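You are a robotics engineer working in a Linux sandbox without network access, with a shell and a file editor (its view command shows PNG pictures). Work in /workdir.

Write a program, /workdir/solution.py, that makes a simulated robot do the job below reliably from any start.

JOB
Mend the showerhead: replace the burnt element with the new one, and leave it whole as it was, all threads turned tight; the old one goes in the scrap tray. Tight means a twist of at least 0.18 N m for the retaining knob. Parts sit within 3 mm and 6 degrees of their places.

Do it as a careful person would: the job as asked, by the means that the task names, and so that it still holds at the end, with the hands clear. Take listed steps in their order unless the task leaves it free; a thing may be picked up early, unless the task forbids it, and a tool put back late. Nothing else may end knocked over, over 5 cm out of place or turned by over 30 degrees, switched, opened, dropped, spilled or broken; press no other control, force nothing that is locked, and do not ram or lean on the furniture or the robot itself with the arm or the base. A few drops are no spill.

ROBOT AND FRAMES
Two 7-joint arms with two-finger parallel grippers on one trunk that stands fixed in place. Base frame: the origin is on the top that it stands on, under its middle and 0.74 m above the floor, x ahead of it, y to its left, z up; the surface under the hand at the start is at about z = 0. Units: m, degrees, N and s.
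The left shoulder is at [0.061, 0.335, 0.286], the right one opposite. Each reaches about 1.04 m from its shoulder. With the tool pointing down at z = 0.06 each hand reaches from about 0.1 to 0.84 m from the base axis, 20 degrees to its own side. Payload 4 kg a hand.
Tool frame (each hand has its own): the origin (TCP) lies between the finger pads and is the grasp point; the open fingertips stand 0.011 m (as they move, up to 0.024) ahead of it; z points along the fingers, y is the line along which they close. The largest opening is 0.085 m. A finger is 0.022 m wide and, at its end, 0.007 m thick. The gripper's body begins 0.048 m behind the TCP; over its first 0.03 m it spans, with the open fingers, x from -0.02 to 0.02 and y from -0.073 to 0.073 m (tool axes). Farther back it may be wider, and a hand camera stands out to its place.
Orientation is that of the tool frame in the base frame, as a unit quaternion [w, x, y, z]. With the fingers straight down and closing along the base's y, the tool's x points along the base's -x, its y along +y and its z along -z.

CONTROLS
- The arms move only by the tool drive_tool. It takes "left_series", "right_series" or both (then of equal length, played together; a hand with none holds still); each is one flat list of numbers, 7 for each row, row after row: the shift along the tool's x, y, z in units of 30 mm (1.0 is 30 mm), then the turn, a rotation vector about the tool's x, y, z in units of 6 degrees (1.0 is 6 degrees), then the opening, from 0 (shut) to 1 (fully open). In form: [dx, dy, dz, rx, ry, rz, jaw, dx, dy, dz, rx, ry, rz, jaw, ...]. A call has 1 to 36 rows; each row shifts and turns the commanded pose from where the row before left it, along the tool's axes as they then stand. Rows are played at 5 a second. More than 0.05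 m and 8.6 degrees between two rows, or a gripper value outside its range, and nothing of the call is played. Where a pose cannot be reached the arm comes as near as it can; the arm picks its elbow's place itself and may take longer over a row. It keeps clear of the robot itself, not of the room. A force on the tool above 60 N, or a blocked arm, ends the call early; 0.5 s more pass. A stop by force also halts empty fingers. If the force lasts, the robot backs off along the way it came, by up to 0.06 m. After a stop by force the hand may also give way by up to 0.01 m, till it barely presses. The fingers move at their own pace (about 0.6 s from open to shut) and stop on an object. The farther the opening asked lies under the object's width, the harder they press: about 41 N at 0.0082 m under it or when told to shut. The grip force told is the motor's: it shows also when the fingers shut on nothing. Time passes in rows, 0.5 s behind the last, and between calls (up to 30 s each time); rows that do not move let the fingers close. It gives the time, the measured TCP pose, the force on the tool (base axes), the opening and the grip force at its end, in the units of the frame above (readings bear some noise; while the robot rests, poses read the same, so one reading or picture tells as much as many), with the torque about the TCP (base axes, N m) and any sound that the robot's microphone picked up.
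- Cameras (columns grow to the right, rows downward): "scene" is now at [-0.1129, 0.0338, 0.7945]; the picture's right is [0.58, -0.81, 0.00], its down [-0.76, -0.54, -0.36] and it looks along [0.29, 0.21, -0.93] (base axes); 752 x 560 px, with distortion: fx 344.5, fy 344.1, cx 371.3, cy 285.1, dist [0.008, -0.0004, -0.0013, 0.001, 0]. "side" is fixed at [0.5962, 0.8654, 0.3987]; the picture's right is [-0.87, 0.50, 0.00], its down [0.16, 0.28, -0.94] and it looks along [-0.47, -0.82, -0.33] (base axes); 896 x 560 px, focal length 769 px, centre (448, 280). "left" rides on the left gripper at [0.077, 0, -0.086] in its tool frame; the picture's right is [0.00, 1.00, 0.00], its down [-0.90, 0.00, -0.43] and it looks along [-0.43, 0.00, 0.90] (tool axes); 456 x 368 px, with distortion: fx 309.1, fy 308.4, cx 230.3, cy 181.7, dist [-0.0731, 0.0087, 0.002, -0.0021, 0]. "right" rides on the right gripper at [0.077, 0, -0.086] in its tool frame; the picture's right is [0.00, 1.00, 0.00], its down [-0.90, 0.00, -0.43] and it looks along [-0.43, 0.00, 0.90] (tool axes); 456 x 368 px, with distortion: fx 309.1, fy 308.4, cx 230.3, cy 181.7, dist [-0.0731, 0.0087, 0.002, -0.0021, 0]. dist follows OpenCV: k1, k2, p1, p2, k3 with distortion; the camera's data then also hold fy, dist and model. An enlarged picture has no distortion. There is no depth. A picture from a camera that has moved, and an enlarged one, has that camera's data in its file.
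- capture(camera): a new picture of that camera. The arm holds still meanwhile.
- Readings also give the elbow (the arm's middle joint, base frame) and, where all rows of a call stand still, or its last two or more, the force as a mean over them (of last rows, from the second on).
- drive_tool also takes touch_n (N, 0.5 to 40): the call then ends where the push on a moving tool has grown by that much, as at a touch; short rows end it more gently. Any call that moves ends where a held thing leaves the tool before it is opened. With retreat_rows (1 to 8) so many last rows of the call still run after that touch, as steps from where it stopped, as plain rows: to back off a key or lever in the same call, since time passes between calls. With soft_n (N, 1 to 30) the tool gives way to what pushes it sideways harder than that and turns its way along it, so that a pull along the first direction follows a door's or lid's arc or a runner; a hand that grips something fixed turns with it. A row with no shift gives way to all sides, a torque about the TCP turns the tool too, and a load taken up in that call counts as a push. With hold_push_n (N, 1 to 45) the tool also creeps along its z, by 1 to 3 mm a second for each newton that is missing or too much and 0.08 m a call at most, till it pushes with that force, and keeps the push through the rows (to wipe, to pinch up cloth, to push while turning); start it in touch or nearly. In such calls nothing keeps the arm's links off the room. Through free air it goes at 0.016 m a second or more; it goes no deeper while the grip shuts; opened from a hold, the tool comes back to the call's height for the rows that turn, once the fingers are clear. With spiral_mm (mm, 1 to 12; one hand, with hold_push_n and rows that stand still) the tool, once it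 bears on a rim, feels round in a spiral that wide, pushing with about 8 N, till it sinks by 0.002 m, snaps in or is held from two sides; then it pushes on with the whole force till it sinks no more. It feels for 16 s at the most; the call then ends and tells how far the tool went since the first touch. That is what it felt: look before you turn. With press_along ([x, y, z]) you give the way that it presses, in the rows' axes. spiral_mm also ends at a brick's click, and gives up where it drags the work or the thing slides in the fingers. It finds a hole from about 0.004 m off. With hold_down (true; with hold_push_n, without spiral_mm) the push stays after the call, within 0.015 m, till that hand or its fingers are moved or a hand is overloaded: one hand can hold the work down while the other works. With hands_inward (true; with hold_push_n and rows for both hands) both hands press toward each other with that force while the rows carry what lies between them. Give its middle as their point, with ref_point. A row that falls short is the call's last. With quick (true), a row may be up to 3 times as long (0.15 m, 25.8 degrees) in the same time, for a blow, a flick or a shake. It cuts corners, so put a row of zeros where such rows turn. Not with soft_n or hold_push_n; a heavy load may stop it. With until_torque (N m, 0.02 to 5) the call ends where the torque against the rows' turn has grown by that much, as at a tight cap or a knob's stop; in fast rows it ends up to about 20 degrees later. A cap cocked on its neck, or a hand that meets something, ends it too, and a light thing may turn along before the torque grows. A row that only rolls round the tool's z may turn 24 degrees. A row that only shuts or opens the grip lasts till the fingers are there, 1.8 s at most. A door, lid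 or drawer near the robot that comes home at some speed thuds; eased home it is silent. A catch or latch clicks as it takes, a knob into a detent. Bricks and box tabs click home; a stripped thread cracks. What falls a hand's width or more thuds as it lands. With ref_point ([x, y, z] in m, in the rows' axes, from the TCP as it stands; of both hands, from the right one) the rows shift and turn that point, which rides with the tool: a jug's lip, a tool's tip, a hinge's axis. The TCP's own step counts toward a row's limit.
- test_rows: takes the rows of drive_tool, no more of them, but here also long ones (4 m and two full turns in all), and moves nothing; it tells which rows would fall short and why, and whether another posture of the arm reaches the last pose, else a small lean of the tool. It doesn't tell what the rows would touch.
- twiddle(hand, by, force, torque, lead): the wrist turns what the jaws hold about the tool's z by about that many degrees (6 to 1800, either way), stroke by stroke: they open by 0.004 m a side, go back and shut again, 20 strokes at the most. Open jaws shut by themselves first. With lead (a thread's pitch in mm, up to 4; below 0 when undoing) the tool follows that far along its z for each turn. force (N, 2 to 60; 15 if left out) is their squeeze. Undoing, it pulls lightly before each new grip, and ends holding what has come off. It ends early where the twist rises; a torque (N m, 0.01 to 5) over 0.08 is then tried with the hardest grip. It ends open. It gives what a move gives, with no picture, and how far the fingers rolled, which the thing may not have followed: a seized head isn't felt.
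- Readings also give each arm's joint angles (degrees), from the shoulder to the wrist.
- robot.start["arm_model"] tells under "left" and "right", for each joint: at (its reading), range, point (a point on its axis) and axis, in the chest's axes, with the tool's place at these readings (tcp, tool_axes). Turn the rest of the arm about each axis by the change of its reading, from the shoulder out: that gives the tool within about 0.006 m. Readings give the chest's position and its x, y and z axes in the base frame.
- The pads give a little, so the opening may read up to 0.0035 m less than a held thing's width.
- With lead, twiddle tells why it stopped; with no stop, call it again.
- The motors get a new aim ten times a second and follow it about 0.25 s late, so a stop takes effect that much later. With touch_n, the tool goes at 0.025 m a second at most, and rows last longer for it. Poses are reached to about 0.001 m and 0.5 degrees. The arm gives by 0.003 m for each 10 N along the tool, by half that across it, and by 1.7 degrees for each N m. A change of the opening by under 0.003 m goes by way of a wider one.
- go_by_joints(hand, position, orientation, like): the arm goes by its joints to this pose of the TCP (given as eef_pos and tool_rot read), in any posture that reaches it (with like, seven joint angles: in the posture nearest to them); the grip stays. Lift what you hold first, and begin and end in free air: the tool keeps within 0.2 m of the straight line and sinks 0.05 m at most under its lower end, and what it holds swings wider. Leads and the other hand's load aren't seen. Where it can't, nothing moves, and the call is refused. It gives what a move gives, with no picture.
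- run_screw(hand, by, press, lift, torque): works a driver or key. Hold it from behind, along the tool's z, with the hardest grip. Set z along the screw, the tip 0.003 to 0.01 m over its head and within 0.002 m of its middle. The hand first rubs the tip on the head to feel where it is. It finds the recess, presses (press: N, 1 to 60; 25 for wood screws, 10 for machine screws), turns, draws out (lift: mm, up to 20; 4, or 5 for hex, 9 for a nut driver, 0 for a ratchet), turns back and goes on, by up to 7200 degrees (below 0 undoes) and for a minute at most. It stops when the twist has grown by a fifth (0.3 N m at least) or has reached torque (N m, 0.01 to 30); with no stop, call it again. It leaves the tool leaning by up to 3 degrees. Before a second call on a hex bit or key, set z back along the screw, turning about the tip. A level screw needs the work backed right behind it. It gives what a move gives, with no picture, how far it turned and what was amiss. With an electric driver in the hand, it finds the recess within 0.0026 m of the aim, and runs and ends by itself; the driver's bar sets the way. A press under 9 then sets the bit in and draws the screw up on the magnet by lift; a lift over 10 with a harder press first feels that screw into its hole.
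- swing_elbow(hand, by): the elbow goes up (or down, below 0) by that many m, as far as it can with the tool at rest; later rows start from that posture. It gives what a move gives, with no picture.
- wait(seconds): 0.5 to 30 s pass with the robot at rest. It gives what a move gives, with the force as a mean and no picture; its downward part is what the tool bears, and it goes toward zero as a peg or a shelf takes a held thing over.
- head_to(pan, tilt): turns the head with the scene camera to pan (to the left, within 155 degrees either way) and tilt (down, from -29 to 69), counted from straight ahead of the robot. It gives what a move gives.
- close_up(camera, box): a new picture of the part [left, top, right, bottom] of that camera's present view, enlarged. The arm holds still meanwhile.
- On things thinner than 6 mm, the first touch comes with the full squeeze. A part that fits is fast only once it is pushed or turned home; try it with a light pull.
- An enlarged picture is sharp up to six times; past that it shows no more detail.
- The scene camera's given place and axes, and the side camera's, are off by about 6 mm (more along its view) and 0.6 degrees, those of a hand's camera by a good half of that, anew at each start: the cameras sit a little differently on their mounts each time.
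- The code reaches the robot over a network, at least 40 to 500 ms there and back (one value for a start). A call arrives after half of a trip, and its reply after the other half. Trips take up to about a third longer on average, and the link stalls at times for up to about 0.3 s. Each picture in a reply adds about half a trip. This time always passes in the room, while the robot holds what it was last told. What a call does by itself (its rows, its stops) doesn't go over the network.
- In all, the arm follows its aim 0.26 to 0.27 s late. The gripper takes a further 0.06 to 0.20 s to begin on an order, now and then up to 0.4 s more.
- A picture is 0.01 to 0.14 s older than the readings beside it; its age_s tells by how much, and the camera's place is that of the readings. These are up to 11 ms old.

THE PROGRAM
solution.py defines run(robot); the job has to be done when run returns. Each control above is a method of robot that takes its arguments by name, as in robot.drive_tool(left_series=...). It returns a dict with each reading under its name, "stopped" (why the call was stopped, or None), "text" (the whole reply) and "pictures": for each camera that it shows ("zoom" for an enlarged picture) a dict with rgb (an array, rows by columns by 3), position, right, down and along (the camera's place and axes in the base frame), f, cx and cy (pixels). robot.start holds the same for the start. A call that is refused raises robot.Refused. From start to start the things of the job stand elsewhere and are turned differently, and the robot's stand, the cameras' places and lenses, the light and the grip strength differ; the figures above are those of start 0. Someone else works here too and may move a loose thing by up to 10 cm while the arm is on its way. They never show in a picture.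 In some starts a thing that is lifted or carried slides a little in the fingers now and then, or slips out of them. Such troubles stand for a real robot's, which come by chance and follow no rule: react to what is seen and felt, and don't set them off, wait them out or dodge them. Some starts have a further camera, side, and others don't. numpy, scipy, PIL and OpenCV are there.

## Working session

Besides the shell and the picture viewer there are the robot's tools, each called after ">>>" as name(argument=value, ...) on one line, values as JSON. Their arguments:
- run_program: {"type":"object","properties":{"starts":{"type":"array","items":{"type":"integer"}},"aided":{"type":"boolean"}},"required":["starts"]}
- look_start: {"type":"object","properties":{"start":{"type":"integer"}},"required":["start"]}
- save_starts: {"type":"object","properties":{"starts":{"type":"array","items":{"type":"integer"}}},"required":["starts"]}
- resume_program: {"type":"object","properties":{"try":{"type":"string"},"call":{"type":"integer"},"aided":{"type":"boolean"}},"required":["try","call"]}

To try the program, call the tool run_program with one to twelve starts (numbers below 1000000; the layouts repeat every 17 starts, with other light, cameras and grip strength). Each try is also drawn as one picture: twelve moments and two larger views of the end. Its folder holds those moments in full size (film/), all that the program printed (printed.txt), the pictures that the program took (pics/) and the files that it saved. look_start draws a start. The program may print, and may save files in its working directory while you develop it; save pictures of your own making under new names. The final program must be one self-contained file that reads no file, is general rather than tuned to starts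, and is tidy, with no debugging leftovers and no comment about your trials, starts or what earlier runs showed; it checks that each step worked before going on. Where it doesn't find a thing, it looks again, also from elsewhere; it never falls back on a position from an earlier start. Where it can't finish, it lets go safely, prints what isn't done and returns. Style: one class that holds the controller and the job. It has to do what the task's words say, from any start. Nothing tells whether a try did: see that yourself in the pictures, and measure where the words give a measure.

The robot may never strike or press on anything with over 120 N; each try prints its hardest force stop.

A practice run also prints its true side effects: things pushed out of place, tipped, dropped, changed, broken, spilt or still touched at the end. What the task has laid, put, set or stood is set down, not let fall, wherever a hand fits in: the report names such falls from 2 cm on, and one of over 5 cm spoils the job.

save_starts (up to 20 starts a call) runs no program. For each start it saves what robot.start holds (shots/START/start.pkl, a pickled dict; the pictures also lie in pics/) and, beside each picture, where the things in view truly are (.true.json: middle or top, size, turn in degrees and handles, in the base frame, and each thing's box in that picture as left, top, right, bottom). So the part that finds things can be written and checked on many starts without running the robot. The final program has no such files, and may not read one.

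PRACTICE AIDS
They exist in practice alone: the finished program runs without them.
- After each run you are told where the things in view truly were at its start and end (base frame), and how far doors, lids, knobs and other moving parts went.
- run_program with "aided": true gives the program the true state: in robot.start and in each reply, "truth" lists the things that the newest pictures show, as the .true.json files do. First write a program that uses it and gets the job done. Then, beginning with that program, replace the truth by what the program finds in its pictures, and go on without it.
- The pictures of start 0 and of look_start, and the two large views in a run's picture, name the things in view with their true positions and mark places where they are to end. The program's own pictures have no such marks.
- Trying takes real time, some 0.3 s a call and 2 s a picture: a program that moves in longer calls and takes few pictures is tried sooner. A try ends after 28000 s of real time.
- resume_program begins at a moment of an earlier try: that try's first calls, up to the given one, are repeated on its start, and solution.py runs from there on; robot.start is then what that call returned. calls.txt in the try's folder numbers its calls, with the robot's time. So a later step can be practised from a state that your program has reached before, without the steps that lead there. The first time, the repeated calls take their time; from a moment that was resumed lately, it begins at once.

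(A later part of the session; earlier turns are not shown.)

>>> run_program(starts=[200,201,202,203,204,205,206,207,208,209,210,211], aided=true)

```text
start 200: the program ran to its end; ended at 1072 s after 496 calls; force stops 0; side effects: none; picture: runs/032_start200/film.png
truly, at the start (base frame, m): shower body middle [0.219, 0.152, 0.064], turned 168.0 degrees; spray rose middle [0.183, 0.16, 0.091], turned 168.0 degrees; new element middle [0.171, 0.287, 0.026], turned -170.0 degrees; retaining knob middle [0.183, 0.16, 0.125], turned 168.0 degrees; shower scrap top [0.204, -0.115, 0.004], turned -86.0 degrees; red lead middle [0.413, 0.564, 0.002]; small orange t-shirt middle [0.379, 0.43, 0.023]; black lead middle [0.462, 0.622, 0.002]; black plug middle [0.348, 0.603, 0.006], turned -75.0 degrees; black plug middle [0.348, 0.641, 0.006], turned -70.0 degrees; red plug middle [0.298, 0.545, 0.006], turned 55.0 degrees; yellow lead middle [0.412, 0.68, 0.002]; red plug middle [0.298, 0.583, 0.006], turned -84.0 degrees; leaflet middle [0.603, 0.036, 0.133], turned -88.0 degrees; yellow plug middle [0.298, 0.661, 0.006], turned 69.0 degrees; yellow plug middle [0.298, 0.699, 0.006], turned -80.0 degrees
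truly, at the end (base frame, m): shower body middle [0.219, 0.153, 0.064], turned 169.0 degrees; heating chamber middle [0.138, 0.015, 0.026], turned -110.0 degrees; strainer disc middle [0.335, 0.251, 0.008], turned 159.0 degrees; spray rose middle [0.344, -0.066, 0.025], turned 137.0 degrees; new element middle [0.171, 0.293, 0.026], turned -153.0 degrees; retaining knob middle [0.335, 0.036, 0.009], turned 34.0 degrees; burnt element middle [0.2, -0.11, 0.026], turned -101.0 degrees; shower scrap top [0.204, -0.115, 0.004], turned -86.0 degrees; spares tray middle [0.204, 0.326, 0.011], turned -90.0 degrees; small orange t-shirt middle [0.379, 0.43, 0.023]; red plug middle [0.298, 0.545, 0.006], turned 55.0 degrees; black plug middle [0.348, 0.603, 0.006], turned -75.0 degrees; red plug middle [0.298, 0.583, 0.006], turned -84.0 degrees; black plug middle [0.348, 0.641, 0.006], turned -70.0 degrees; red lead middle [0.413, 0.564, 0.002]; yellow plug middle [0.298, 0.661, 0.006], turned 69.0 degrees
117 Trouble: the fingers missed the knob.
END 7 of 11

start 201: the program ran to its end; ended at 996 s after 491 calls; force stops 0; side effects: none; picture: runs/032_start201/film.png
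truly, at the start (base frame, m): shower body middle [0.219, 0.027, 0.064], turned 145.0 degrees; spray rose middle [0.19, 0.048, 0.091], turned 145.0 degrees; new element middle [0.036, 0.171, 0.022], turned -125.0 degrees; retaining knob middle [0.19, 0.048, 0.125], turned 145.0 degrees; shower scrap top [0.192, -0.237, 0.004], turned -92.0 degrees; small orange t-shirt middle [0.379, 0.33, 0.023]; leaflet middle [0.585, 0.012, 0.133], turned -95.0 degrees; red lead middle [0.413, 0.464, 0.002]; small yellow t-shirt middle [0.374, -0.353, 0.021]; red plug middle [0.298, 0.445, 0.006], turned 55.0 degrees; black lead middle [0.462, 0.522, 0.002]; black plug middle [0.348, 0.503, 0.006], turned -75.0 degrees; red plug middle [0.298, 0.483, 0.006], turned -84.0 degrees; spares tray middle [0.215, 0.217, 0.011], turned -89.0 degrees; scrap tray middle [0.192, -0.237, 0.011], turned -92.0 degrees; black plug middle [0.348, 0.541, 0.006], turned -70.0 degrees
truly, at the end (base frame, m): shower body middle [0.218, 0.026, 0.064], turned 147.0 degrees; heating chamber middle [0.37, -0.2, 0.026], turned 0.0 degrees; strainer disc middle [0.196, -0.095, 0.008], turned 134.0 degrees; spray rose middle [0.344, 0.104, 0.025], turned 131.0 degrees; new element middle [0.441, -0.007, 0.022], turned -87.0 degrees; retaining knob middle [0.291, -0.15, 0.009], turned -132.0 degrees; burnt element middle [0.183, -0.234, 0.026], turned 160.0 degrees; shower scrap top [0.192, -0.237, 0.004], turned -92.0 degrees; leaflet middle [0.585, 0.012, 0.133], turned -95.0 degrees; black plug middle [0.348, 0.541, 0.006], turned -70.0 degrees; yellow plug middle [0.298, 0.561, 0.006], turned 69.0 degrees; black plug middle [0.348, 0.503, 0.006], turned -75.0 degrees; red plug middle [0.298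, 0.483, 0.006], turned -84.0 degrees; yellow lead middle [0.412, 0.58, 0.002]; red plug middle [0.298, 0.445, 0.006], turned 55.0 degrees; red lead middle [0.413, 0.464, 0.002]
END 7 of 11

start 202: the program ran to its end; ended at 1155 s after 556 calls; force stops 0; side effects: none; picture: runs/032_start202/film.png
truly, at the start (base frame, m): shower body middle [0.174, 0.104, 0.064], turned -163.0 degrees; spray rose middle [0.14, 0.093, 0.091], turned -163.0 degrees; new element middle [0.139, 0.234, 0.022], turned 94.0 degrees; retaining knob middle [0.14, 0.093, 0.125], turned -163.0 degrees; shower scrap top [0.246, -0.134, 0.004], turned -86.0 degrees; black plug middle [0.398, 0.603, 0.006], turned -75.0 degrees; black plug middle [0.398, 0.641, 0.006], turned -70.0 degrees; red lead middle [0.463, 0.564, 0.002]; yellow lead middle [0.462, 0.68, 0.002]; black lead middle [0.512, 0.622, 0.002]; red plug middle [0.348, 0.583, 0.006], turned -84.0 degrees; yellow plug middle [0.348, 0.661, 0.006], turned 69.0 degrees; red plug middle [0.348, 0.545, 0.006], turned 55.0 degrees; yellow plug middle [0.348, 0.699, 0.006], turned -80.0 degrees; small orange t-shirt middle [0.429, 0.43, 0.023]; leaflet middle [0.614, 0.096, 0.133], turned -90.0 degrees
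truly, at the end (base frame, m): shower body middle [0.174, 0.104, 0.064], turned -162.0 degrees; heating chamber middle [0.25, 0.011, 0.026], turned 123.0 degrees; strainer disc middle [0.38, -0.085, 0.008], turned -174.0 degrees; spray rose middle [0.4, 0.035, 0.025], turned 165.0 degrees; new element middle [0.14, 0.236, 0.022], turned -143.0 degrees; retaining knob middle [0.313, -0.017, 0.009], turned 134.0 degrees; burnt element middle [0.25, -0.13, 0.026], turned 151.0 degrees; shower scrap top [0.246, -0.134, 0.004], turned -86.0 degrees; spares tray middle [0.262, 0.317, 0.011], turned -76.0 degrees; red plug middle [0.348, 0.545, 0.006], turned 55.0 degrees; red plug middle [0.348, 0.583, 0.006], turned -84.0 degrees; black plug middle [0.398, 0.603, 0.006], turned -75.0 degrees; black plug middle [0.398, 0.641, 0.006], turned -70.0 degrees; yellow plug middle [0.348, 0.661, 0.006], turned 69.0 degrees; small orange t-shirt middle [0.429, 0.43, 0.023]; red lead middle [0.463, 0.564, 0.002]
328 Trouble: the chamber could not be set down.
END 7 of 11

start 203: the program ran to its end; ended at 936 s after 484 calls; force stops 0; side effects: none; picture: runs/032_start203/film.png
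truly, at the start (base frame, m): shower body middle [0.203, 0.185, 0.064], turned 172.0 degrees; spray rose middle [0.168, 0.19, 0.091], turned 172.0 degrees; new element middle [0.293, 0.352, 0.026], turned -31.0 degrees; retaining knob middle [0.168, 0.19, 0.125], turned 172.0 degrees; shower scrap top [0.234, -0.086, 0.004], turned -78.0 degrees; leaflet middle [0.632, 0.001, 0.133], turned -93.0 degrees; scrap tray middle [0.234, -0.086, 0.011], turned -78.0 degrees; small yellow t-shirt middle [0.424, -0.203, 0.021]; small orange t-shirt middle [0.429, 0.48, 0.023]; red plug middle [0.348, 0.595, 0.006], turned 55.0 degrees; red lead middle [0.463, 0.614, 0.002]; red plug middle [0.348, 0.633, 0.006], turned -84.0 degrees; black plug middle [0.398, 0.653, 0.006], turned -75.0 degrees; spares tray middle [0.251, 0.367, 0.011], turned -87.0 degrees; black lead middle [0.512, 0.672, 0.002]; black plug middle [0.398, 0.691, 0.006], turned -70.0 degrees
truly, at the end (base frame, m): shower body middle [0.203, 0.186, 0.064], turned 173.0 degrees; heating chamber middle [0.356, 0.264, 0.026], turned 161.0 degrees; strainer disc middle [0.376, 0.04, 0.008], turned 144.0 degrees; spray rose middle [0.145, 0.05, 0.025], turned 171.0 degrees; new element middle [0.292, 0.356, 0.026], turned 5.0 degrees; retaining knob middle [0.235, 0.059, 0.009], turned 93.0 degrees; burnt element middle [0.23, -0.1, 0.026], turned -24.0 degrees; shower scrap top [0.234, -0.086, 0.004], turned -78.0 degrees; spares tray middle [0.252, 0.367, 0.011], turned -87.0 degrees; small orange t-shirt middle [0.429, 0.48, 0.023]; red plug middle [0.348, 0.595, 0.006], turned 55.0 degrees; red plug middle [0.348, 0.633, 0.006], turned -84.0 degrees; black plug middle [0.398, 0.653, 0.006], turned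 -75.0 degrees; black plug middle [0.398, 0.691, 0.006], turned -70.0 degrees; red lead middle [0.463, 0.614, 0.002]; yellow plug middle [0.348, 0.711, 0.006], turned 69.0 degrees
END 7 of 11

start 204: the program ran to its end; ended at 1045 s after 595 calls; force stops 0; side effects: none; picture: runs/032_start204/film.png
truly, at the start (base frame, m): shower body middle [0.152, 0.166, 0.064], turned 133.0 degrees; spray rose middle [0.127, 0.192, 0.091], turned 133.0 degrees; new element middle [0.263, 0.438, 0.026], turned -4.0 degrees; retaining knob middle [0.127, 0.192, 0.125], turned 133.0 degrees; shower scrap top [0.237, -0.074, 0.004], turned -88.0 degrees; small orange t-shirt middle [0.429, 0.48, 0.023]; red lead middle [0.463, 0.614, 0.002]; red plug middle [0.348, 0.595, 0.006], turned 55.0 degrees; black plug middle [0.398, 0.653, 0.006], turned -75.0 degrees; leaflet middle [0.598, 0.156, 0.133], turned -89.0 degrees; red plug middle [0.348, 0.633, 0.006], turned -84.0 degrees; scrap tray middle [0.237, -0.074, 0.011], turned -88.0 degrees; black plug middle [0.398, 0.691, 0.006], turned -70.0 degrees; black lead middle [0.512, 0.672, 0.002]; yellow plug middle [0.348, 0.711, 0.006], turned 69.0 degrees; yellow lead middle [0.462, 0.73, 0.002]
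truly, at the end (base frame, m): shower body middle [0.152, 0.167, 0.064], turned 134.0 degrees; heating chamber middle [0.11, 0.064, 0.026], turned 151.0 degrees; strainer disc middle [0.35, 0.135, 0.008], turned 124.0 degrees; spray rose middle [0.331, 0.26, 0.025], turned 131.0 degrees; new element middle [0.262, 0.442, 0.026], turned -32.0 degrees; retaining knob middle [0.26, 0.186, 0.009], turned -139.0 degrees; burnt element middle [0.231, -0.069, 0.026], turned 33.0 degrees; shower scrap top [0.237, -0.074, 0.004], turned -88.0 degrees; spares tray middle [0.245, 0.416, 0.011], turned -103.0 degrees; small orange t-shirt middle [0.429, 0.48, 0.023]; red plug middle [0.348, 0.595, 0.006], turned 55.0 degrees; red plug middle [0.348, 0.633, 0.006], turned -84.0 degrees; black plug middle [0.398, 0.653, 0.006], turned -75.0 degrees; red lead middle [0.463, 0.614, 0.002]; black plug middle [0.398, 0.691, 0.006], turned -70.0 degrees; white plug middle [0.348, -0.45, 0.006], turned 89.0 degrees
451 Trouble: the burnt element could not be set down.
END 7 of 11

start 205: the program ran to its end; ended at 396 s after 181 calls; force stops 0; side effects: none; picture: runs/032_start205/film.png
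truly, at the start (base frame, m): shower body middle [0.279, -0.052, 0.064], turned -150.0 degrees; spray rose middle [0.248, -0.07, 0.091], turned -150.0 degrees; new element middle [0.162, 0.221, 0.026], turned -37.0 degrees; retaining knob middle [0.248, -0.07, 0.125], turned -150.0 degrees; shower scrap top [0.188, -0.278, 0.004], turned -89.0 degrees; leaflet middle [0.58, -0.007, 0.133], turned -90.0 degrees; small orange t-shirt middle [0.379, 0.28, 0.023]; small yellow t-shirt middle [0.374, -0.403, 0.021]; spares tray middle [0.2, 0.17, 0.011], turned -90.0 degrees; scrap tray middle [0.188, -0.278, 0.011], turned -89.0 degrees; green lead middle [0.412, -0.554, 0.002]; red lead middle [0.413, 0.414, 0.002]; green plug middle [0.298, -0.535, 0.006], turned -77.0 degrees; red plug middle [0.298, 0.395, 0.006], turned 55.0 degrees; blue plug middle [0.348, -0.593, 0.006], turned -75.0 degrees; blue lead middle [0.462, -0.612, 0.002]
truly, at the end (base frame, m): shower body middle [0.279, -0.053, 0.064], turned -150.0 degrees; spray rose middle [0.248, -0.071, 0.091], turned -150.0 degrees; new element middle [0.162, 0.221, 0.026], turned -37.0 degrees; retaining knob middle [0.576, -0.226, 0.016], turned -166.0 degrees; shower scrap top [0.188, -0.278, 0.004], turned -89.0 degrees; scrap tray middle [0.188, -0.278, 0.011], turned -89.0 degrees; yellow plug middle [0.298, 0.549, 0.006], turned -80.0 degrees; yellow plug middle [0.298, 0.511, 0.006], turned 69.0 degrees; black plug middle [0.348, 0.491, 0.006], turned -70.0 degrees; yellow lead middle [0.412, 0.53, 0.002]; black plug middle [0.348, 0.453, 0.006], turned -75.0 degrees; spares tray middle [0.2, 0.17, 0.011], turned -90.0 degrees; red plug middle [0.298, 0.433, 0.006], turned -84.0 degrees; black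 lead middle [0.462, 0.472, 0.002]; red plug middle [0.298, 0.395, 0.006], turned 55.0 degrees; red lead middle [0.413, 0.414, 0.002]
113 Trouble: the fingers missed the knob.
166 Trouble: the right arm was stopped: stopped in row 12 (right hand): the held thing left the tool; the commanded pose is now the measured one.
CRASH m(m.place - place) < .01 and abs(m.axis @ s.fallen[name]) > .9] or [SimpleNamespace(place=place, axis=s.fallen[name], score=0)]
                                                                                                                                            ~~~~~~~~^^^^^^
KeyError: 'knob'

start 206: the program ran to its end; ended at 1009 s after 563 calls; force stops 0; side effects: none; picture: runs/032_start206/film.png
truly, at the start (base frame, m): shower body middle [0.255, -0.097, 0.064], turned -146.0 degrees; spray rose middle [0.226, -0.117, 0.091], turned -146.0 degrees; new element middle [0.204, 0.25, 0.022], turned 43.0 degrees; retaining knob middle [0.226, -0.117, 0.125], turned -146.0 degrees; shower scrap top [0.211, -0.294, 0.004], turned -102.0 degrees; small yellow t-shirt middle [0.374, -0.453, 0.021]; leaflet middle [0.563, -0.154, 0.133], turned -89.0 degrees; green lead middle [0.412, -0.604, 0.002]; green plug middle [0.298, -0.585, 0.006], turned -77.0 degrees; blue lead middle [0.462, -0.662, 0.002]; blue plug middle [0.348, -0.643, 0.006], turned -75.0 degrees; scrap tray middle [0.211, -0.294, 0.011], turned -102.0 degrees; green plug middle [0.298, -0.623, 0.006], turned -79.0 degrees; small orange t-shirt middle [0.379, 0.23, 0.023]; blue plug middle [0.348, -0.681, 0.006], turned 86.0 degrees
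truly, at the end (base frame, m): shower body middle [0.321, -0.097, 0.064], turned -145.0 degrees; heating chamber middle [0.224, -0.541, 0.026], turned -94.0 degrees; strainer disc middle [0.065, 0.115, 0.008], turned -104.0 degrees; spray rose middle [0.37, -0.27, 0.025], turned 175.0 degrees; new element middle [0.201, 0.247, 0.022], turned 88.0 degrees; retaining knob middle [0.354, -0.17, 0.009], turned 71.0 degrees; burnt element middle [0.199, -0.292, 0.026], turned -60.0 degrees; shower scrap top [0.211, -0.294, 0.004], turned -102.0 degrees; red plug middle [0.298, 0.345, 0.006], turned 55.0 degrees; spares tray middle [0.202, 0.118, 0.011], turned -91.0 degrees; red plug middle [0.298, 0.383, 0.006], turned -84.0 degrees; small orange t-shirt middle [0.379, 0.23, 0.023]; black plug middle [0.348, 0.403, 0.006], turned -75.0 degrees; yellow plug middle [0.298, 0.461, 0.006], turned 69.0 degrees; black plug middle [0.348, 0.441, 0.006], turned -70.0 degrees; red lead middle [0.413, 0.364, 0.002]
END 7 of 11

start 207: the program ran to its end; ended at 782 s after 426 calls; force stops 0; side effects: none; picture: runs/032_start207/film.png
truly, at the start (base frame, m): shower body middle [0.209, 0.107, 0.064], turned -164.0 degrees; spray rose middle [0.175, 0.098, 0.091], turned -164.0 degrees; new element middle [0.217, 0.225, 0.022], turned 133.0 degrees; retaining knob middle [0.175, 0.098, 0.125], turned -164.0 degrees; shower scrap top [0.257, -0.089, 0.004], turned -106.0 degrees; small orange t-shirt middle [0.429, 0.43, 0.023]; red plug middle [0.348, 0.545, 0.006], turned 55.0 degrees; red lead middle [0.463, 0.564, 0.002]; red plug middle [0.348, 0.583, 0.006], turned -84.0 degrees; black plug middle [0.398, 0.603, 0.006], turned -75.0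 degrees; spares tray middle [0.249, 0.356, 0.011], turned -101.0 degrees; leaflet middle [0.592, 0.078, 0.133], turned -72.0 degrees; black plug middle [0.398, 0.641, 0.006], turned -70.0 degrees; black lead middle [0.512, 0.622, 0.002]; scrap tray middle [0.257, -0.089, 0.011], turned -106.0 degrees; yellow plug middle [0.348, 0.661, 0.006], turned 69.0 degrees
truly, at the end (base frame, m): shower body middle [0.209, 0.106, 0.064], turned -166.0 degrees; heating chamber middle [0.31, 0.233, 0.026], turned -173.0 degrees; strainer disc middle [0.262, -0.496, 0.008], turned 80.0 degrees; spray rose middle [0.425, -0.045, 0.025], turned 157.0 degrees; new element middle [0.21, 0.223, 0.022], turned -106.0 degrees; retaining knob middle [0.35, 0.045, 0.009], turned 60.0 degrees; burnt element middle [0.26, -0.071, 0.026], turned -103.0 degrees; shower scrap top [0.257, -0.089, 0.004], turned -106.0 degrees; spares tray middle [0.249, 0.356, 0.011], turned -101.0 degrees; red plug middle [0.348, 0.545, 0.006], turned 55.0 degrees; red plug middle [0.348, 0.583, 0.006], turned -84.0 degrees; black plug middle [0.398, 0.603, 0.006], turned -75.0 degrees; small orange t-shirt middle [0.429, 0.43, 0.023]; black plug middle [0.398, 0.641, 0.006], turned -70.0 degrees; yellow plug middle [0.348, 0.661, 0.006], turned 69.0 degrees; red lead middle [0.463, 0.564, 0.002]
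END 7 of 11

start 208: the program ran to its end; ended at 881 s after 484 calls; force stops 0; side effects: none; picture: runs/032_start208/film.png
truly, at the start (base frame, m): shower body middle [0.313, -0.088, 0.064], turned -155.0 degrees; spray rose middle [0.28, -0.103, 0.091], turned -155.0 degrees; new element middle [0.237, 0.16, 0.026], turned -145.0 degrees; retaining knob middle [0.28, -0.103, 0.125], turned -155.0 degrees; shower scrap top [0.227, -0.286, 0.004], turned -96.0 degrees; leaflet middle [0.576, -0.139, 0.133], turned -93.0 degrees; small yellow t-shirt middle [0.374, -0.453, 0.021]; green lead middle [0.412, -0.604, 0.002]; small orange t-shirt middle [0.379, 0.23, 0.023]; green plug middle [0.298, -0.585, 0.006], turned -77.0 degrees; blue lead middle [0.462, -0.662, 0.002]; blue plug middle [0.348, -0.643, 0.006], turned -75.0 degrees; green plug middle [0.298, -0.623, 0.006], turned -79.0 degrees; blue plug middle [0.348, -0.681, 0.006], turned 86.0 degrees; spares tray middle [0.204, 0.119, 0.011], turned -87.0 degrees
truly, at the end (base frame, m): shower body middle [0.313, -0.089, 0.064], turned -156.0 degrees; heating chamber middle [0.516, 0.26, 0.026], turned 35.0 degrees; strainer disc middle [0.131, -0.099, 0.008], turned -174.0 degrees; spray rose middle [0.384, -0.21, 0.025], turned -152.0 degrees; new element middle [0.242, 0.16, 0.026], turned -29.0 degrees; retaining knob middle [0.314, 0.06, 0.009], turned -16.0 degrees; burnt element middle [0.22, -0.28, 0.026], turned 143.0 degrees; shower scrap top [0.227, -0.286, 0.004], turned -96.0 degrees; spares tray middle [0.205, 0.119, 0.011], turned -87.0 degrees; small orange t-shirt middle [0.379, 0.23, 0.023]; red plug middle [0.298, 0.345, 0.006], turned 55.0 degrees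; black plug middle [0.348, 0.403, 0.006], turned -75.0 degrees; red lead middle [0.413, 0.364, 0.002]; green plug middle [0.298, -0.585, 0.006], turned -77.0 degrees; small yellow t-shirt middle [0.374, -0.453, 0.021]; green plug middle [0.298, -0.623, 0.006], turned -79.0 degrees
END 7 of 11

start 209: the program ran to its end; ended at 1123 s after 625 calls; force stops 0; side effects: none; picture: runs/032_start209/film.png
truly, at the start (base frame, m): shower body middle [0.15, 0.158, 0.064], turned 157.0 degrees; spray rose middle [0.117, 0.172, 0.091], turned 157.0 degrees; new element middle [0.266, 0.512, 0.022], turned -116.0 degrees; retaining knob middle [0.117, 0.172, 0.125], turned 157.0 degrees; shower scrap top [0.245, -0.078, 0.004], turned -91.0 degrees; black plug middle [0.398, 0.653, 0.006], turned -75.0 degrees; red lead middle [0.463, 0.614, 0.002]; black plug middle [0.398, 0.691, 0.006], turned -70.0 degrees; red plug middle [0.348, 0.633, 0.006], turned -84.0 degrees; red plug middle [0.348, 0.595, 0.006], turned 55.0 degrees; small orange t-shirt middle [0.429, 0.48, 0.023]; black lead middle [0.512, 0.672, 0.002]; yellow plug middle [0.348, 0.711, 0.006], turned 69.0 degrees; yellow lead middle [0.462, 0.73, 0.002]; yellow plug middle [0.348, 0.749, 0.006], turned -80.0 degrees; scrap tray middle [0.245, -0.078, 0.011], turned -91.0 degrees
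truly, at the end (base frame, m): shower body middle [0.151, 0.157, 0.064], turned 158.0 degrees; heating chamber middle [0.159, 0.045, 0.026], turned -72.0 degrees; strainer disc middle [0.28, 0.229, 0.008], turned 172.0 degrees; spray rose middle [0.435, 0.185, 0.025], turned 158.0 degrees; new element middle [0.262, 0.508, 0.022], turned -106.0 degrees; retaining knob middle [0.361, 0.255, 0.009], turned -65.0 degrees; burnt element middle [0.251, -0.069, 0.026], turned 104.0 degrees; shower scrap top [0.245, -0.078, 0.004], turned -91.0 degrees; red plug middle [0.348, 0.595, 0.006], turned 55.0 degrees; red plug middle [0.348, 0.633, 0.006], turned -84.0 degrees; small orange t-shirt middle [0.429, 0.48, 0.023]; spares tray middle [0.25, 0.37, 0.011], turned -90.0 degrees; black plug middle [0.398, 0.653, 0.006], turned -75.0 degrees; yellow plug middle [0.348, 0.711, 0.006], turned 69.0 degrees; black plug middle [0.398, 0.691, 0.006], turned -70.0 degrees; red lead middle [0.463, 0.614, 0.002]
END 7 of 11

start 210: the program ran to its end; ended at 1252 s after 537 calls; force stops 0; side effects: none; picture: runs/032_start210/film.png
truly, at the start (base frame, m): shower body middle [0.182, 0.018, 0.064], turned -161.0 degrees; spray rose middle [0.148, 0.007, 0.091], turned -161.0 degrees; new element middle [0.056, 0.24, 0.022], turned 126.0 degrees; retaining knob middle [0.148, 0.007, 0.125], turned -161.0 degrees; shower scrap top [0.211, -0.191, 0.004], turned -94.0 degrees; leaflet middle [0.538, -0.034, 0.133], turned -89.0 degrees; small orange t-shirt middle [0.379, 0.33, 0.023]; scrap tray middle [0.211, -0.191, 0.011], turned -94.0 degrees; red lead middle [0.413, 0.464, 0.002]; red plug middle [0.298, 0.445, 0.006], turned 55.0 degrees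; spares tray middle [0.219, 0.229, 0.011], turned -84.0 degrees; small yellow t-shirt middle [0.374, -0.353, 0.021]; black lead middle [0.462, 0.522, 0.002]; black plug middle [0.348, 0.503, 0.006], turned -75.0 degrees; red plug middle [0.298, 0.483, 0.006], turned -84.0 degrees; maize cup middle [0.88, 0.18, 0.168], turned 0.0 degrees
truly, at the end (base frame, m): shower body middle [0.183, 0.018, 0.064], turned -162.0 degrees; heating chamber middle [0.351, -0.206, 0.026], turned 170.0 degrees; strainer disc middle [0.225, 0.525, 0.008], turned -84.0 degrees; spray rose middle [0.535, 0.375, 0.025], turned -83.0 degrees; new element middle [0.069, 0.237, 0.022], turned 158.0 degrees; retaining knob middle [0.255, -0.076, 0.009], turned -81.0 degrees; burnt element middle [0.21, -0.199, 0.026], turned 67.0 degrees; shower scrap top [0.211, -0.191, 0.004], turned -94.0 degrees; spares tray middle [0.219, 0.229, 0.011], turned -84.0 degrees; blue plug middle [0.348, -0.543, 0.006], turned -75.0 degrees; blue plug middle [0.348, -0.581, 0.006], turned 86.0 degrees; green plug middle [0.298, -0.523, 0.006], turned -79.0 degrees; white plug middle [0.298, -0.6, 0.006], turned 89.0 degrees; green plug middle [0.298, -0.485, 0.006], turned -77.0 degrees; green lead middle [0.412, -0.504, 0.002]; blue lead middle [0.462, -0.562, 0.002]
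166 Trouble: the knob could not be set down.
END 7 of 11

start 211: the program ran to its end; ended at 817 s after 451 calls; force stops 0; side effects: none; picture: runs/032_start211/film.png
truly, at the start (base frame, m): shower body middle [0.232, -0.089, 0.064], turned -133.0 degrees; spray rose middle [0.208, -0.115, 0.091], turned -133.0 degrees; new element middle [0.203, 0.141, 0.026], turned 161.0 degrees; retaining knob middle [0.208, -0.115, 0.125], turned -133.0 degrees; shower scrap top [0.226, -0.293, 0.004], turned -84.0 degrees; green lead middle [0.412, -0.604, 0.002]; blue lead middle [0.462, -0.662, 0.002]; small yellow t-shirt middle [0.374, -0.453, 0.021]; blue plug middle [0.348, -0.643, 0.006], turned -75.0 degrees; blue plug middle [0.348, -0.681, 0.006], turned 86.0 degrees; green plug middle [0.298, -0.585, 0.006], turned -77.0 degrees; green plug middle [0.298, -0.623, 0.006], turned -79.0 degrees; leaflet middle [0.603, -0.088, 0.133], turned -88.0 degrees; white plug middle [0.298, -0.7, 0.006], turned 89.0 degrees; small orange t-shirt middle [0.379, 0.23, 0.023]
truly, at the end (base frame, m): shower body middle [0.232, -0.089, 0.064], turned -134.0 degrees; heating chamber middle [0.215, -0.521, 0.026], turned -32.0 degrees; strainer disc middle [0.369, -0.26, 0.008], turned -177.0 degrees; spray rose middle [0.408, -0.055, 0.025], turned -155.0 degrees; new element middle [0.203, 0.145, 0.026], turned 159.0 degrees; retaining knob middle [0.316, -0.191, 0.009], turned -174.0 degrees; burnt element middle [0.246, -0.31, 0.026], turned -164.0 degrees; shower scrap top [0.226, -0.293, 0.004], turned -84.0 degrees; spares tray middle [0.191, 0.122, 0.011], turned -66.0 degrees; small orange t-shirt middle [0.379, 0.23, 0.023]
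END 7 of 11
```

```bash
cd /workdir && ls && wc -l src/*.py && cat d6.py
```

```text
cam.py
d1.py
d2.py
d3.py
d4.py
d5.py
d6.py
dev_truth.py
dev_vis.py
e1.py
e10.py
e11.py
e12.py
e13.py
e14.py
e15.py
e16.py
e17.py
e18.py
e19.py
e2.py
e3.py
e4.py
e5.py
e6.py
e7.py
e8.py
e9.py
ed.py
fal.py
final_v1.py
final_v2.py
kin.py
layouts.py
lib.py
lint.py
log.txt
mk.sh
mkdev.sh
mkmaps.py
mock.py
mount3.npy
p1.py
p2.py
p3.py
p4.py
p5.py
pics
runs
s1.txt
s2.txt
sheet.py
shots
sim.py
sim2.py
sim3.py
solution.py
src
src_0
src_v2
start0
summ.py
t1.py
t10.py
t11.py
t12.py
t13.py
t14.py
t15.py
t16.py
t17.py
t18.py
t19.py
t2.py
t20.py
t21.py
t22.py
t23.py
t24.py
t25.py
t26.py
t27.py
t28.py
t29.py
t3.py
t30.py
t31.py
t32.py
t33.py
t34.py
t35.py
t36.py
t37.py
t38.py
t39.py
t4.py
t40.py
t41.py
t5.py
t6.py
t7.py
t8.py
t9.py
v
   161 src/a_head.py
   325 src/b_arm.py
   200 src/c_plan.py
   245 src/d_see.py
   294 src/e_find.py
   252 src/f_look.py
   427 src/g_handle.py
   226 src/h_job.py
  2130 total


# ---------------------------------------------------------------- topple parts, let the program stand them up (practice only)
STOP = 7
TRIES = 3


class Toppler(Dev):
    sign = 0

    def label(s, kind, name, view, axis):
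        t = s.truth.get(TN.get(name, name))
        s.note('PIC', kind, name, '|', view.hand, '|', list(np.round(axis, 3)), '|', t and (t['centre'], t['tilt'], t['yaw']))
        return t

    def find_fallen(s, view, name):
        r = super().find_fallen(view, name); t = s.label('far', name, view, s.sign * s.fallen.get(name, 0 * UP))
        s.note(' matches', name, [(round(m.score, 2), np.round(m.place[:2] * 1000).tolist(), np.round(m.axis, 2).tolist()) for m in r])
        if s.sign and t:
            place = np.r_[t['centre'][:2], .002]
            r = [m for m in r if np.linalg.norm(m.place - place) < .01 and abs(m.axis @ s.fallen[name]) > .9] or [SimpleNamespace(place=place, axis=s.fallen[name], score=0)]
        return r

    def end_evidence(s, view, name, found):
        r = super().end_evidence(view, name, found); s.ev.append((np.round(found.axis, 2).tolist(), round(r, 1), round(found.score, 2))); return r

    def tell_ends(s, view, name, match):
        s.ev = []; r = super().tell_ends(view, name, match)
        t = s.label('near', name, view, s.sign * s.fallen[name] if s.sign else r.axis if r else 0 * UP)
        s.note(' ends', name, s.ev, r and t and (r.place - t['centre'])[:2] * 1000, 'sign', s.sign)
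        if s.sign:
            r = r or SimpleNamespace(place=match.place, axis=match.axis)
            r.axis = r.axis * np.sign(r.axis @ s.fallen[name] + 1e-9)
        return r

    def grasp_at(s, hand, name, pose, *a):
        super().grasp_at(hand, name, pose, *a); s.note(' graspat', hand, name, s.aim[hand] * [1000, 1000, 1000, 1, 1], 'short', round((s.aim[hand][2] - pose[2]) * 1000, 1), s.state[hand + '_width'], s.state[hand + '_force'])

    def settle(s):
        if not super().do_step(lambda: None):
            s.note('GAVEUP'); s.lost = None; s.fallen.clear(); s.attempt(s.withdraw)

    def flip(s, name):
        for s.sign in (-1, 1):
            s.fallen[name] = -UP
            s.settle()
        s.sign = 0

    def drop(s, name, place, height):
        hand = s.worker
        s.fetch(hand, name)
        if place is None: place = s.free_place(hand, hand, 0.)[0]
        s.go_to_rest(OTHER[hand])
        for k in [*s.rng.permutation([-42., 45., 55.]), 40., -35.]:
            ch = [(c, s.raised(s.carrying_pose(hand, np.r_[place[:2], 0.], p[3], k), height)) for c, p in s.pose_choices(hand, place, 0.)]
            found = s.best_pose(hand, ch, s.room())
            if found and s.try_travel(hand, s.raised(found[1], .21), found[1]): break
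        else: return s.note('NOTOPPLE')
        pose = found[1]; s.move(hand, pose, step=.01)
        s.let_go(hand); s.call('wait', seconds=1.5); s.rise(hand); s.lost = (hand, name); s.note('DROP', name, pose * [1000, 1000, 1000, 1, 1])

    def do_step(s, action):
        if s.step == 0: s.rng = np.random.default_rng(int(s.robot.start['pictures']['left']['f'] * 1000)); s.flips = s.rng.random() < .45
        if s.step == 5 and s.attempt(s.pull_element):
            s.attempt(partial(s.drop, 'burnt element', None, .085)); s.settle()
        if s.step == 6:
            home = s.loose['new element'].copy()
            if s.attempt(partial(s.drop, 'new element', home, .075)): s.settle()
            return True
        r = super().do_step(action)
        name = {1: 'knob', 4: 'chamber'}.get(s.step)
        if r and name:
            if s.flips: s.flip(name)
            else: s.attempt(partial(s.drop, name, s.loose[name].copy(), .085 if name == 'knob' else .10)); s.settle()
        return r


def run(robot):
    s = Toppler(robot)
    try:
        s.mend()
    except Exception:
        s.note('CRASH', traceback.format_exc()); print('CRASH', traceback.format_exc()[-300:])
```

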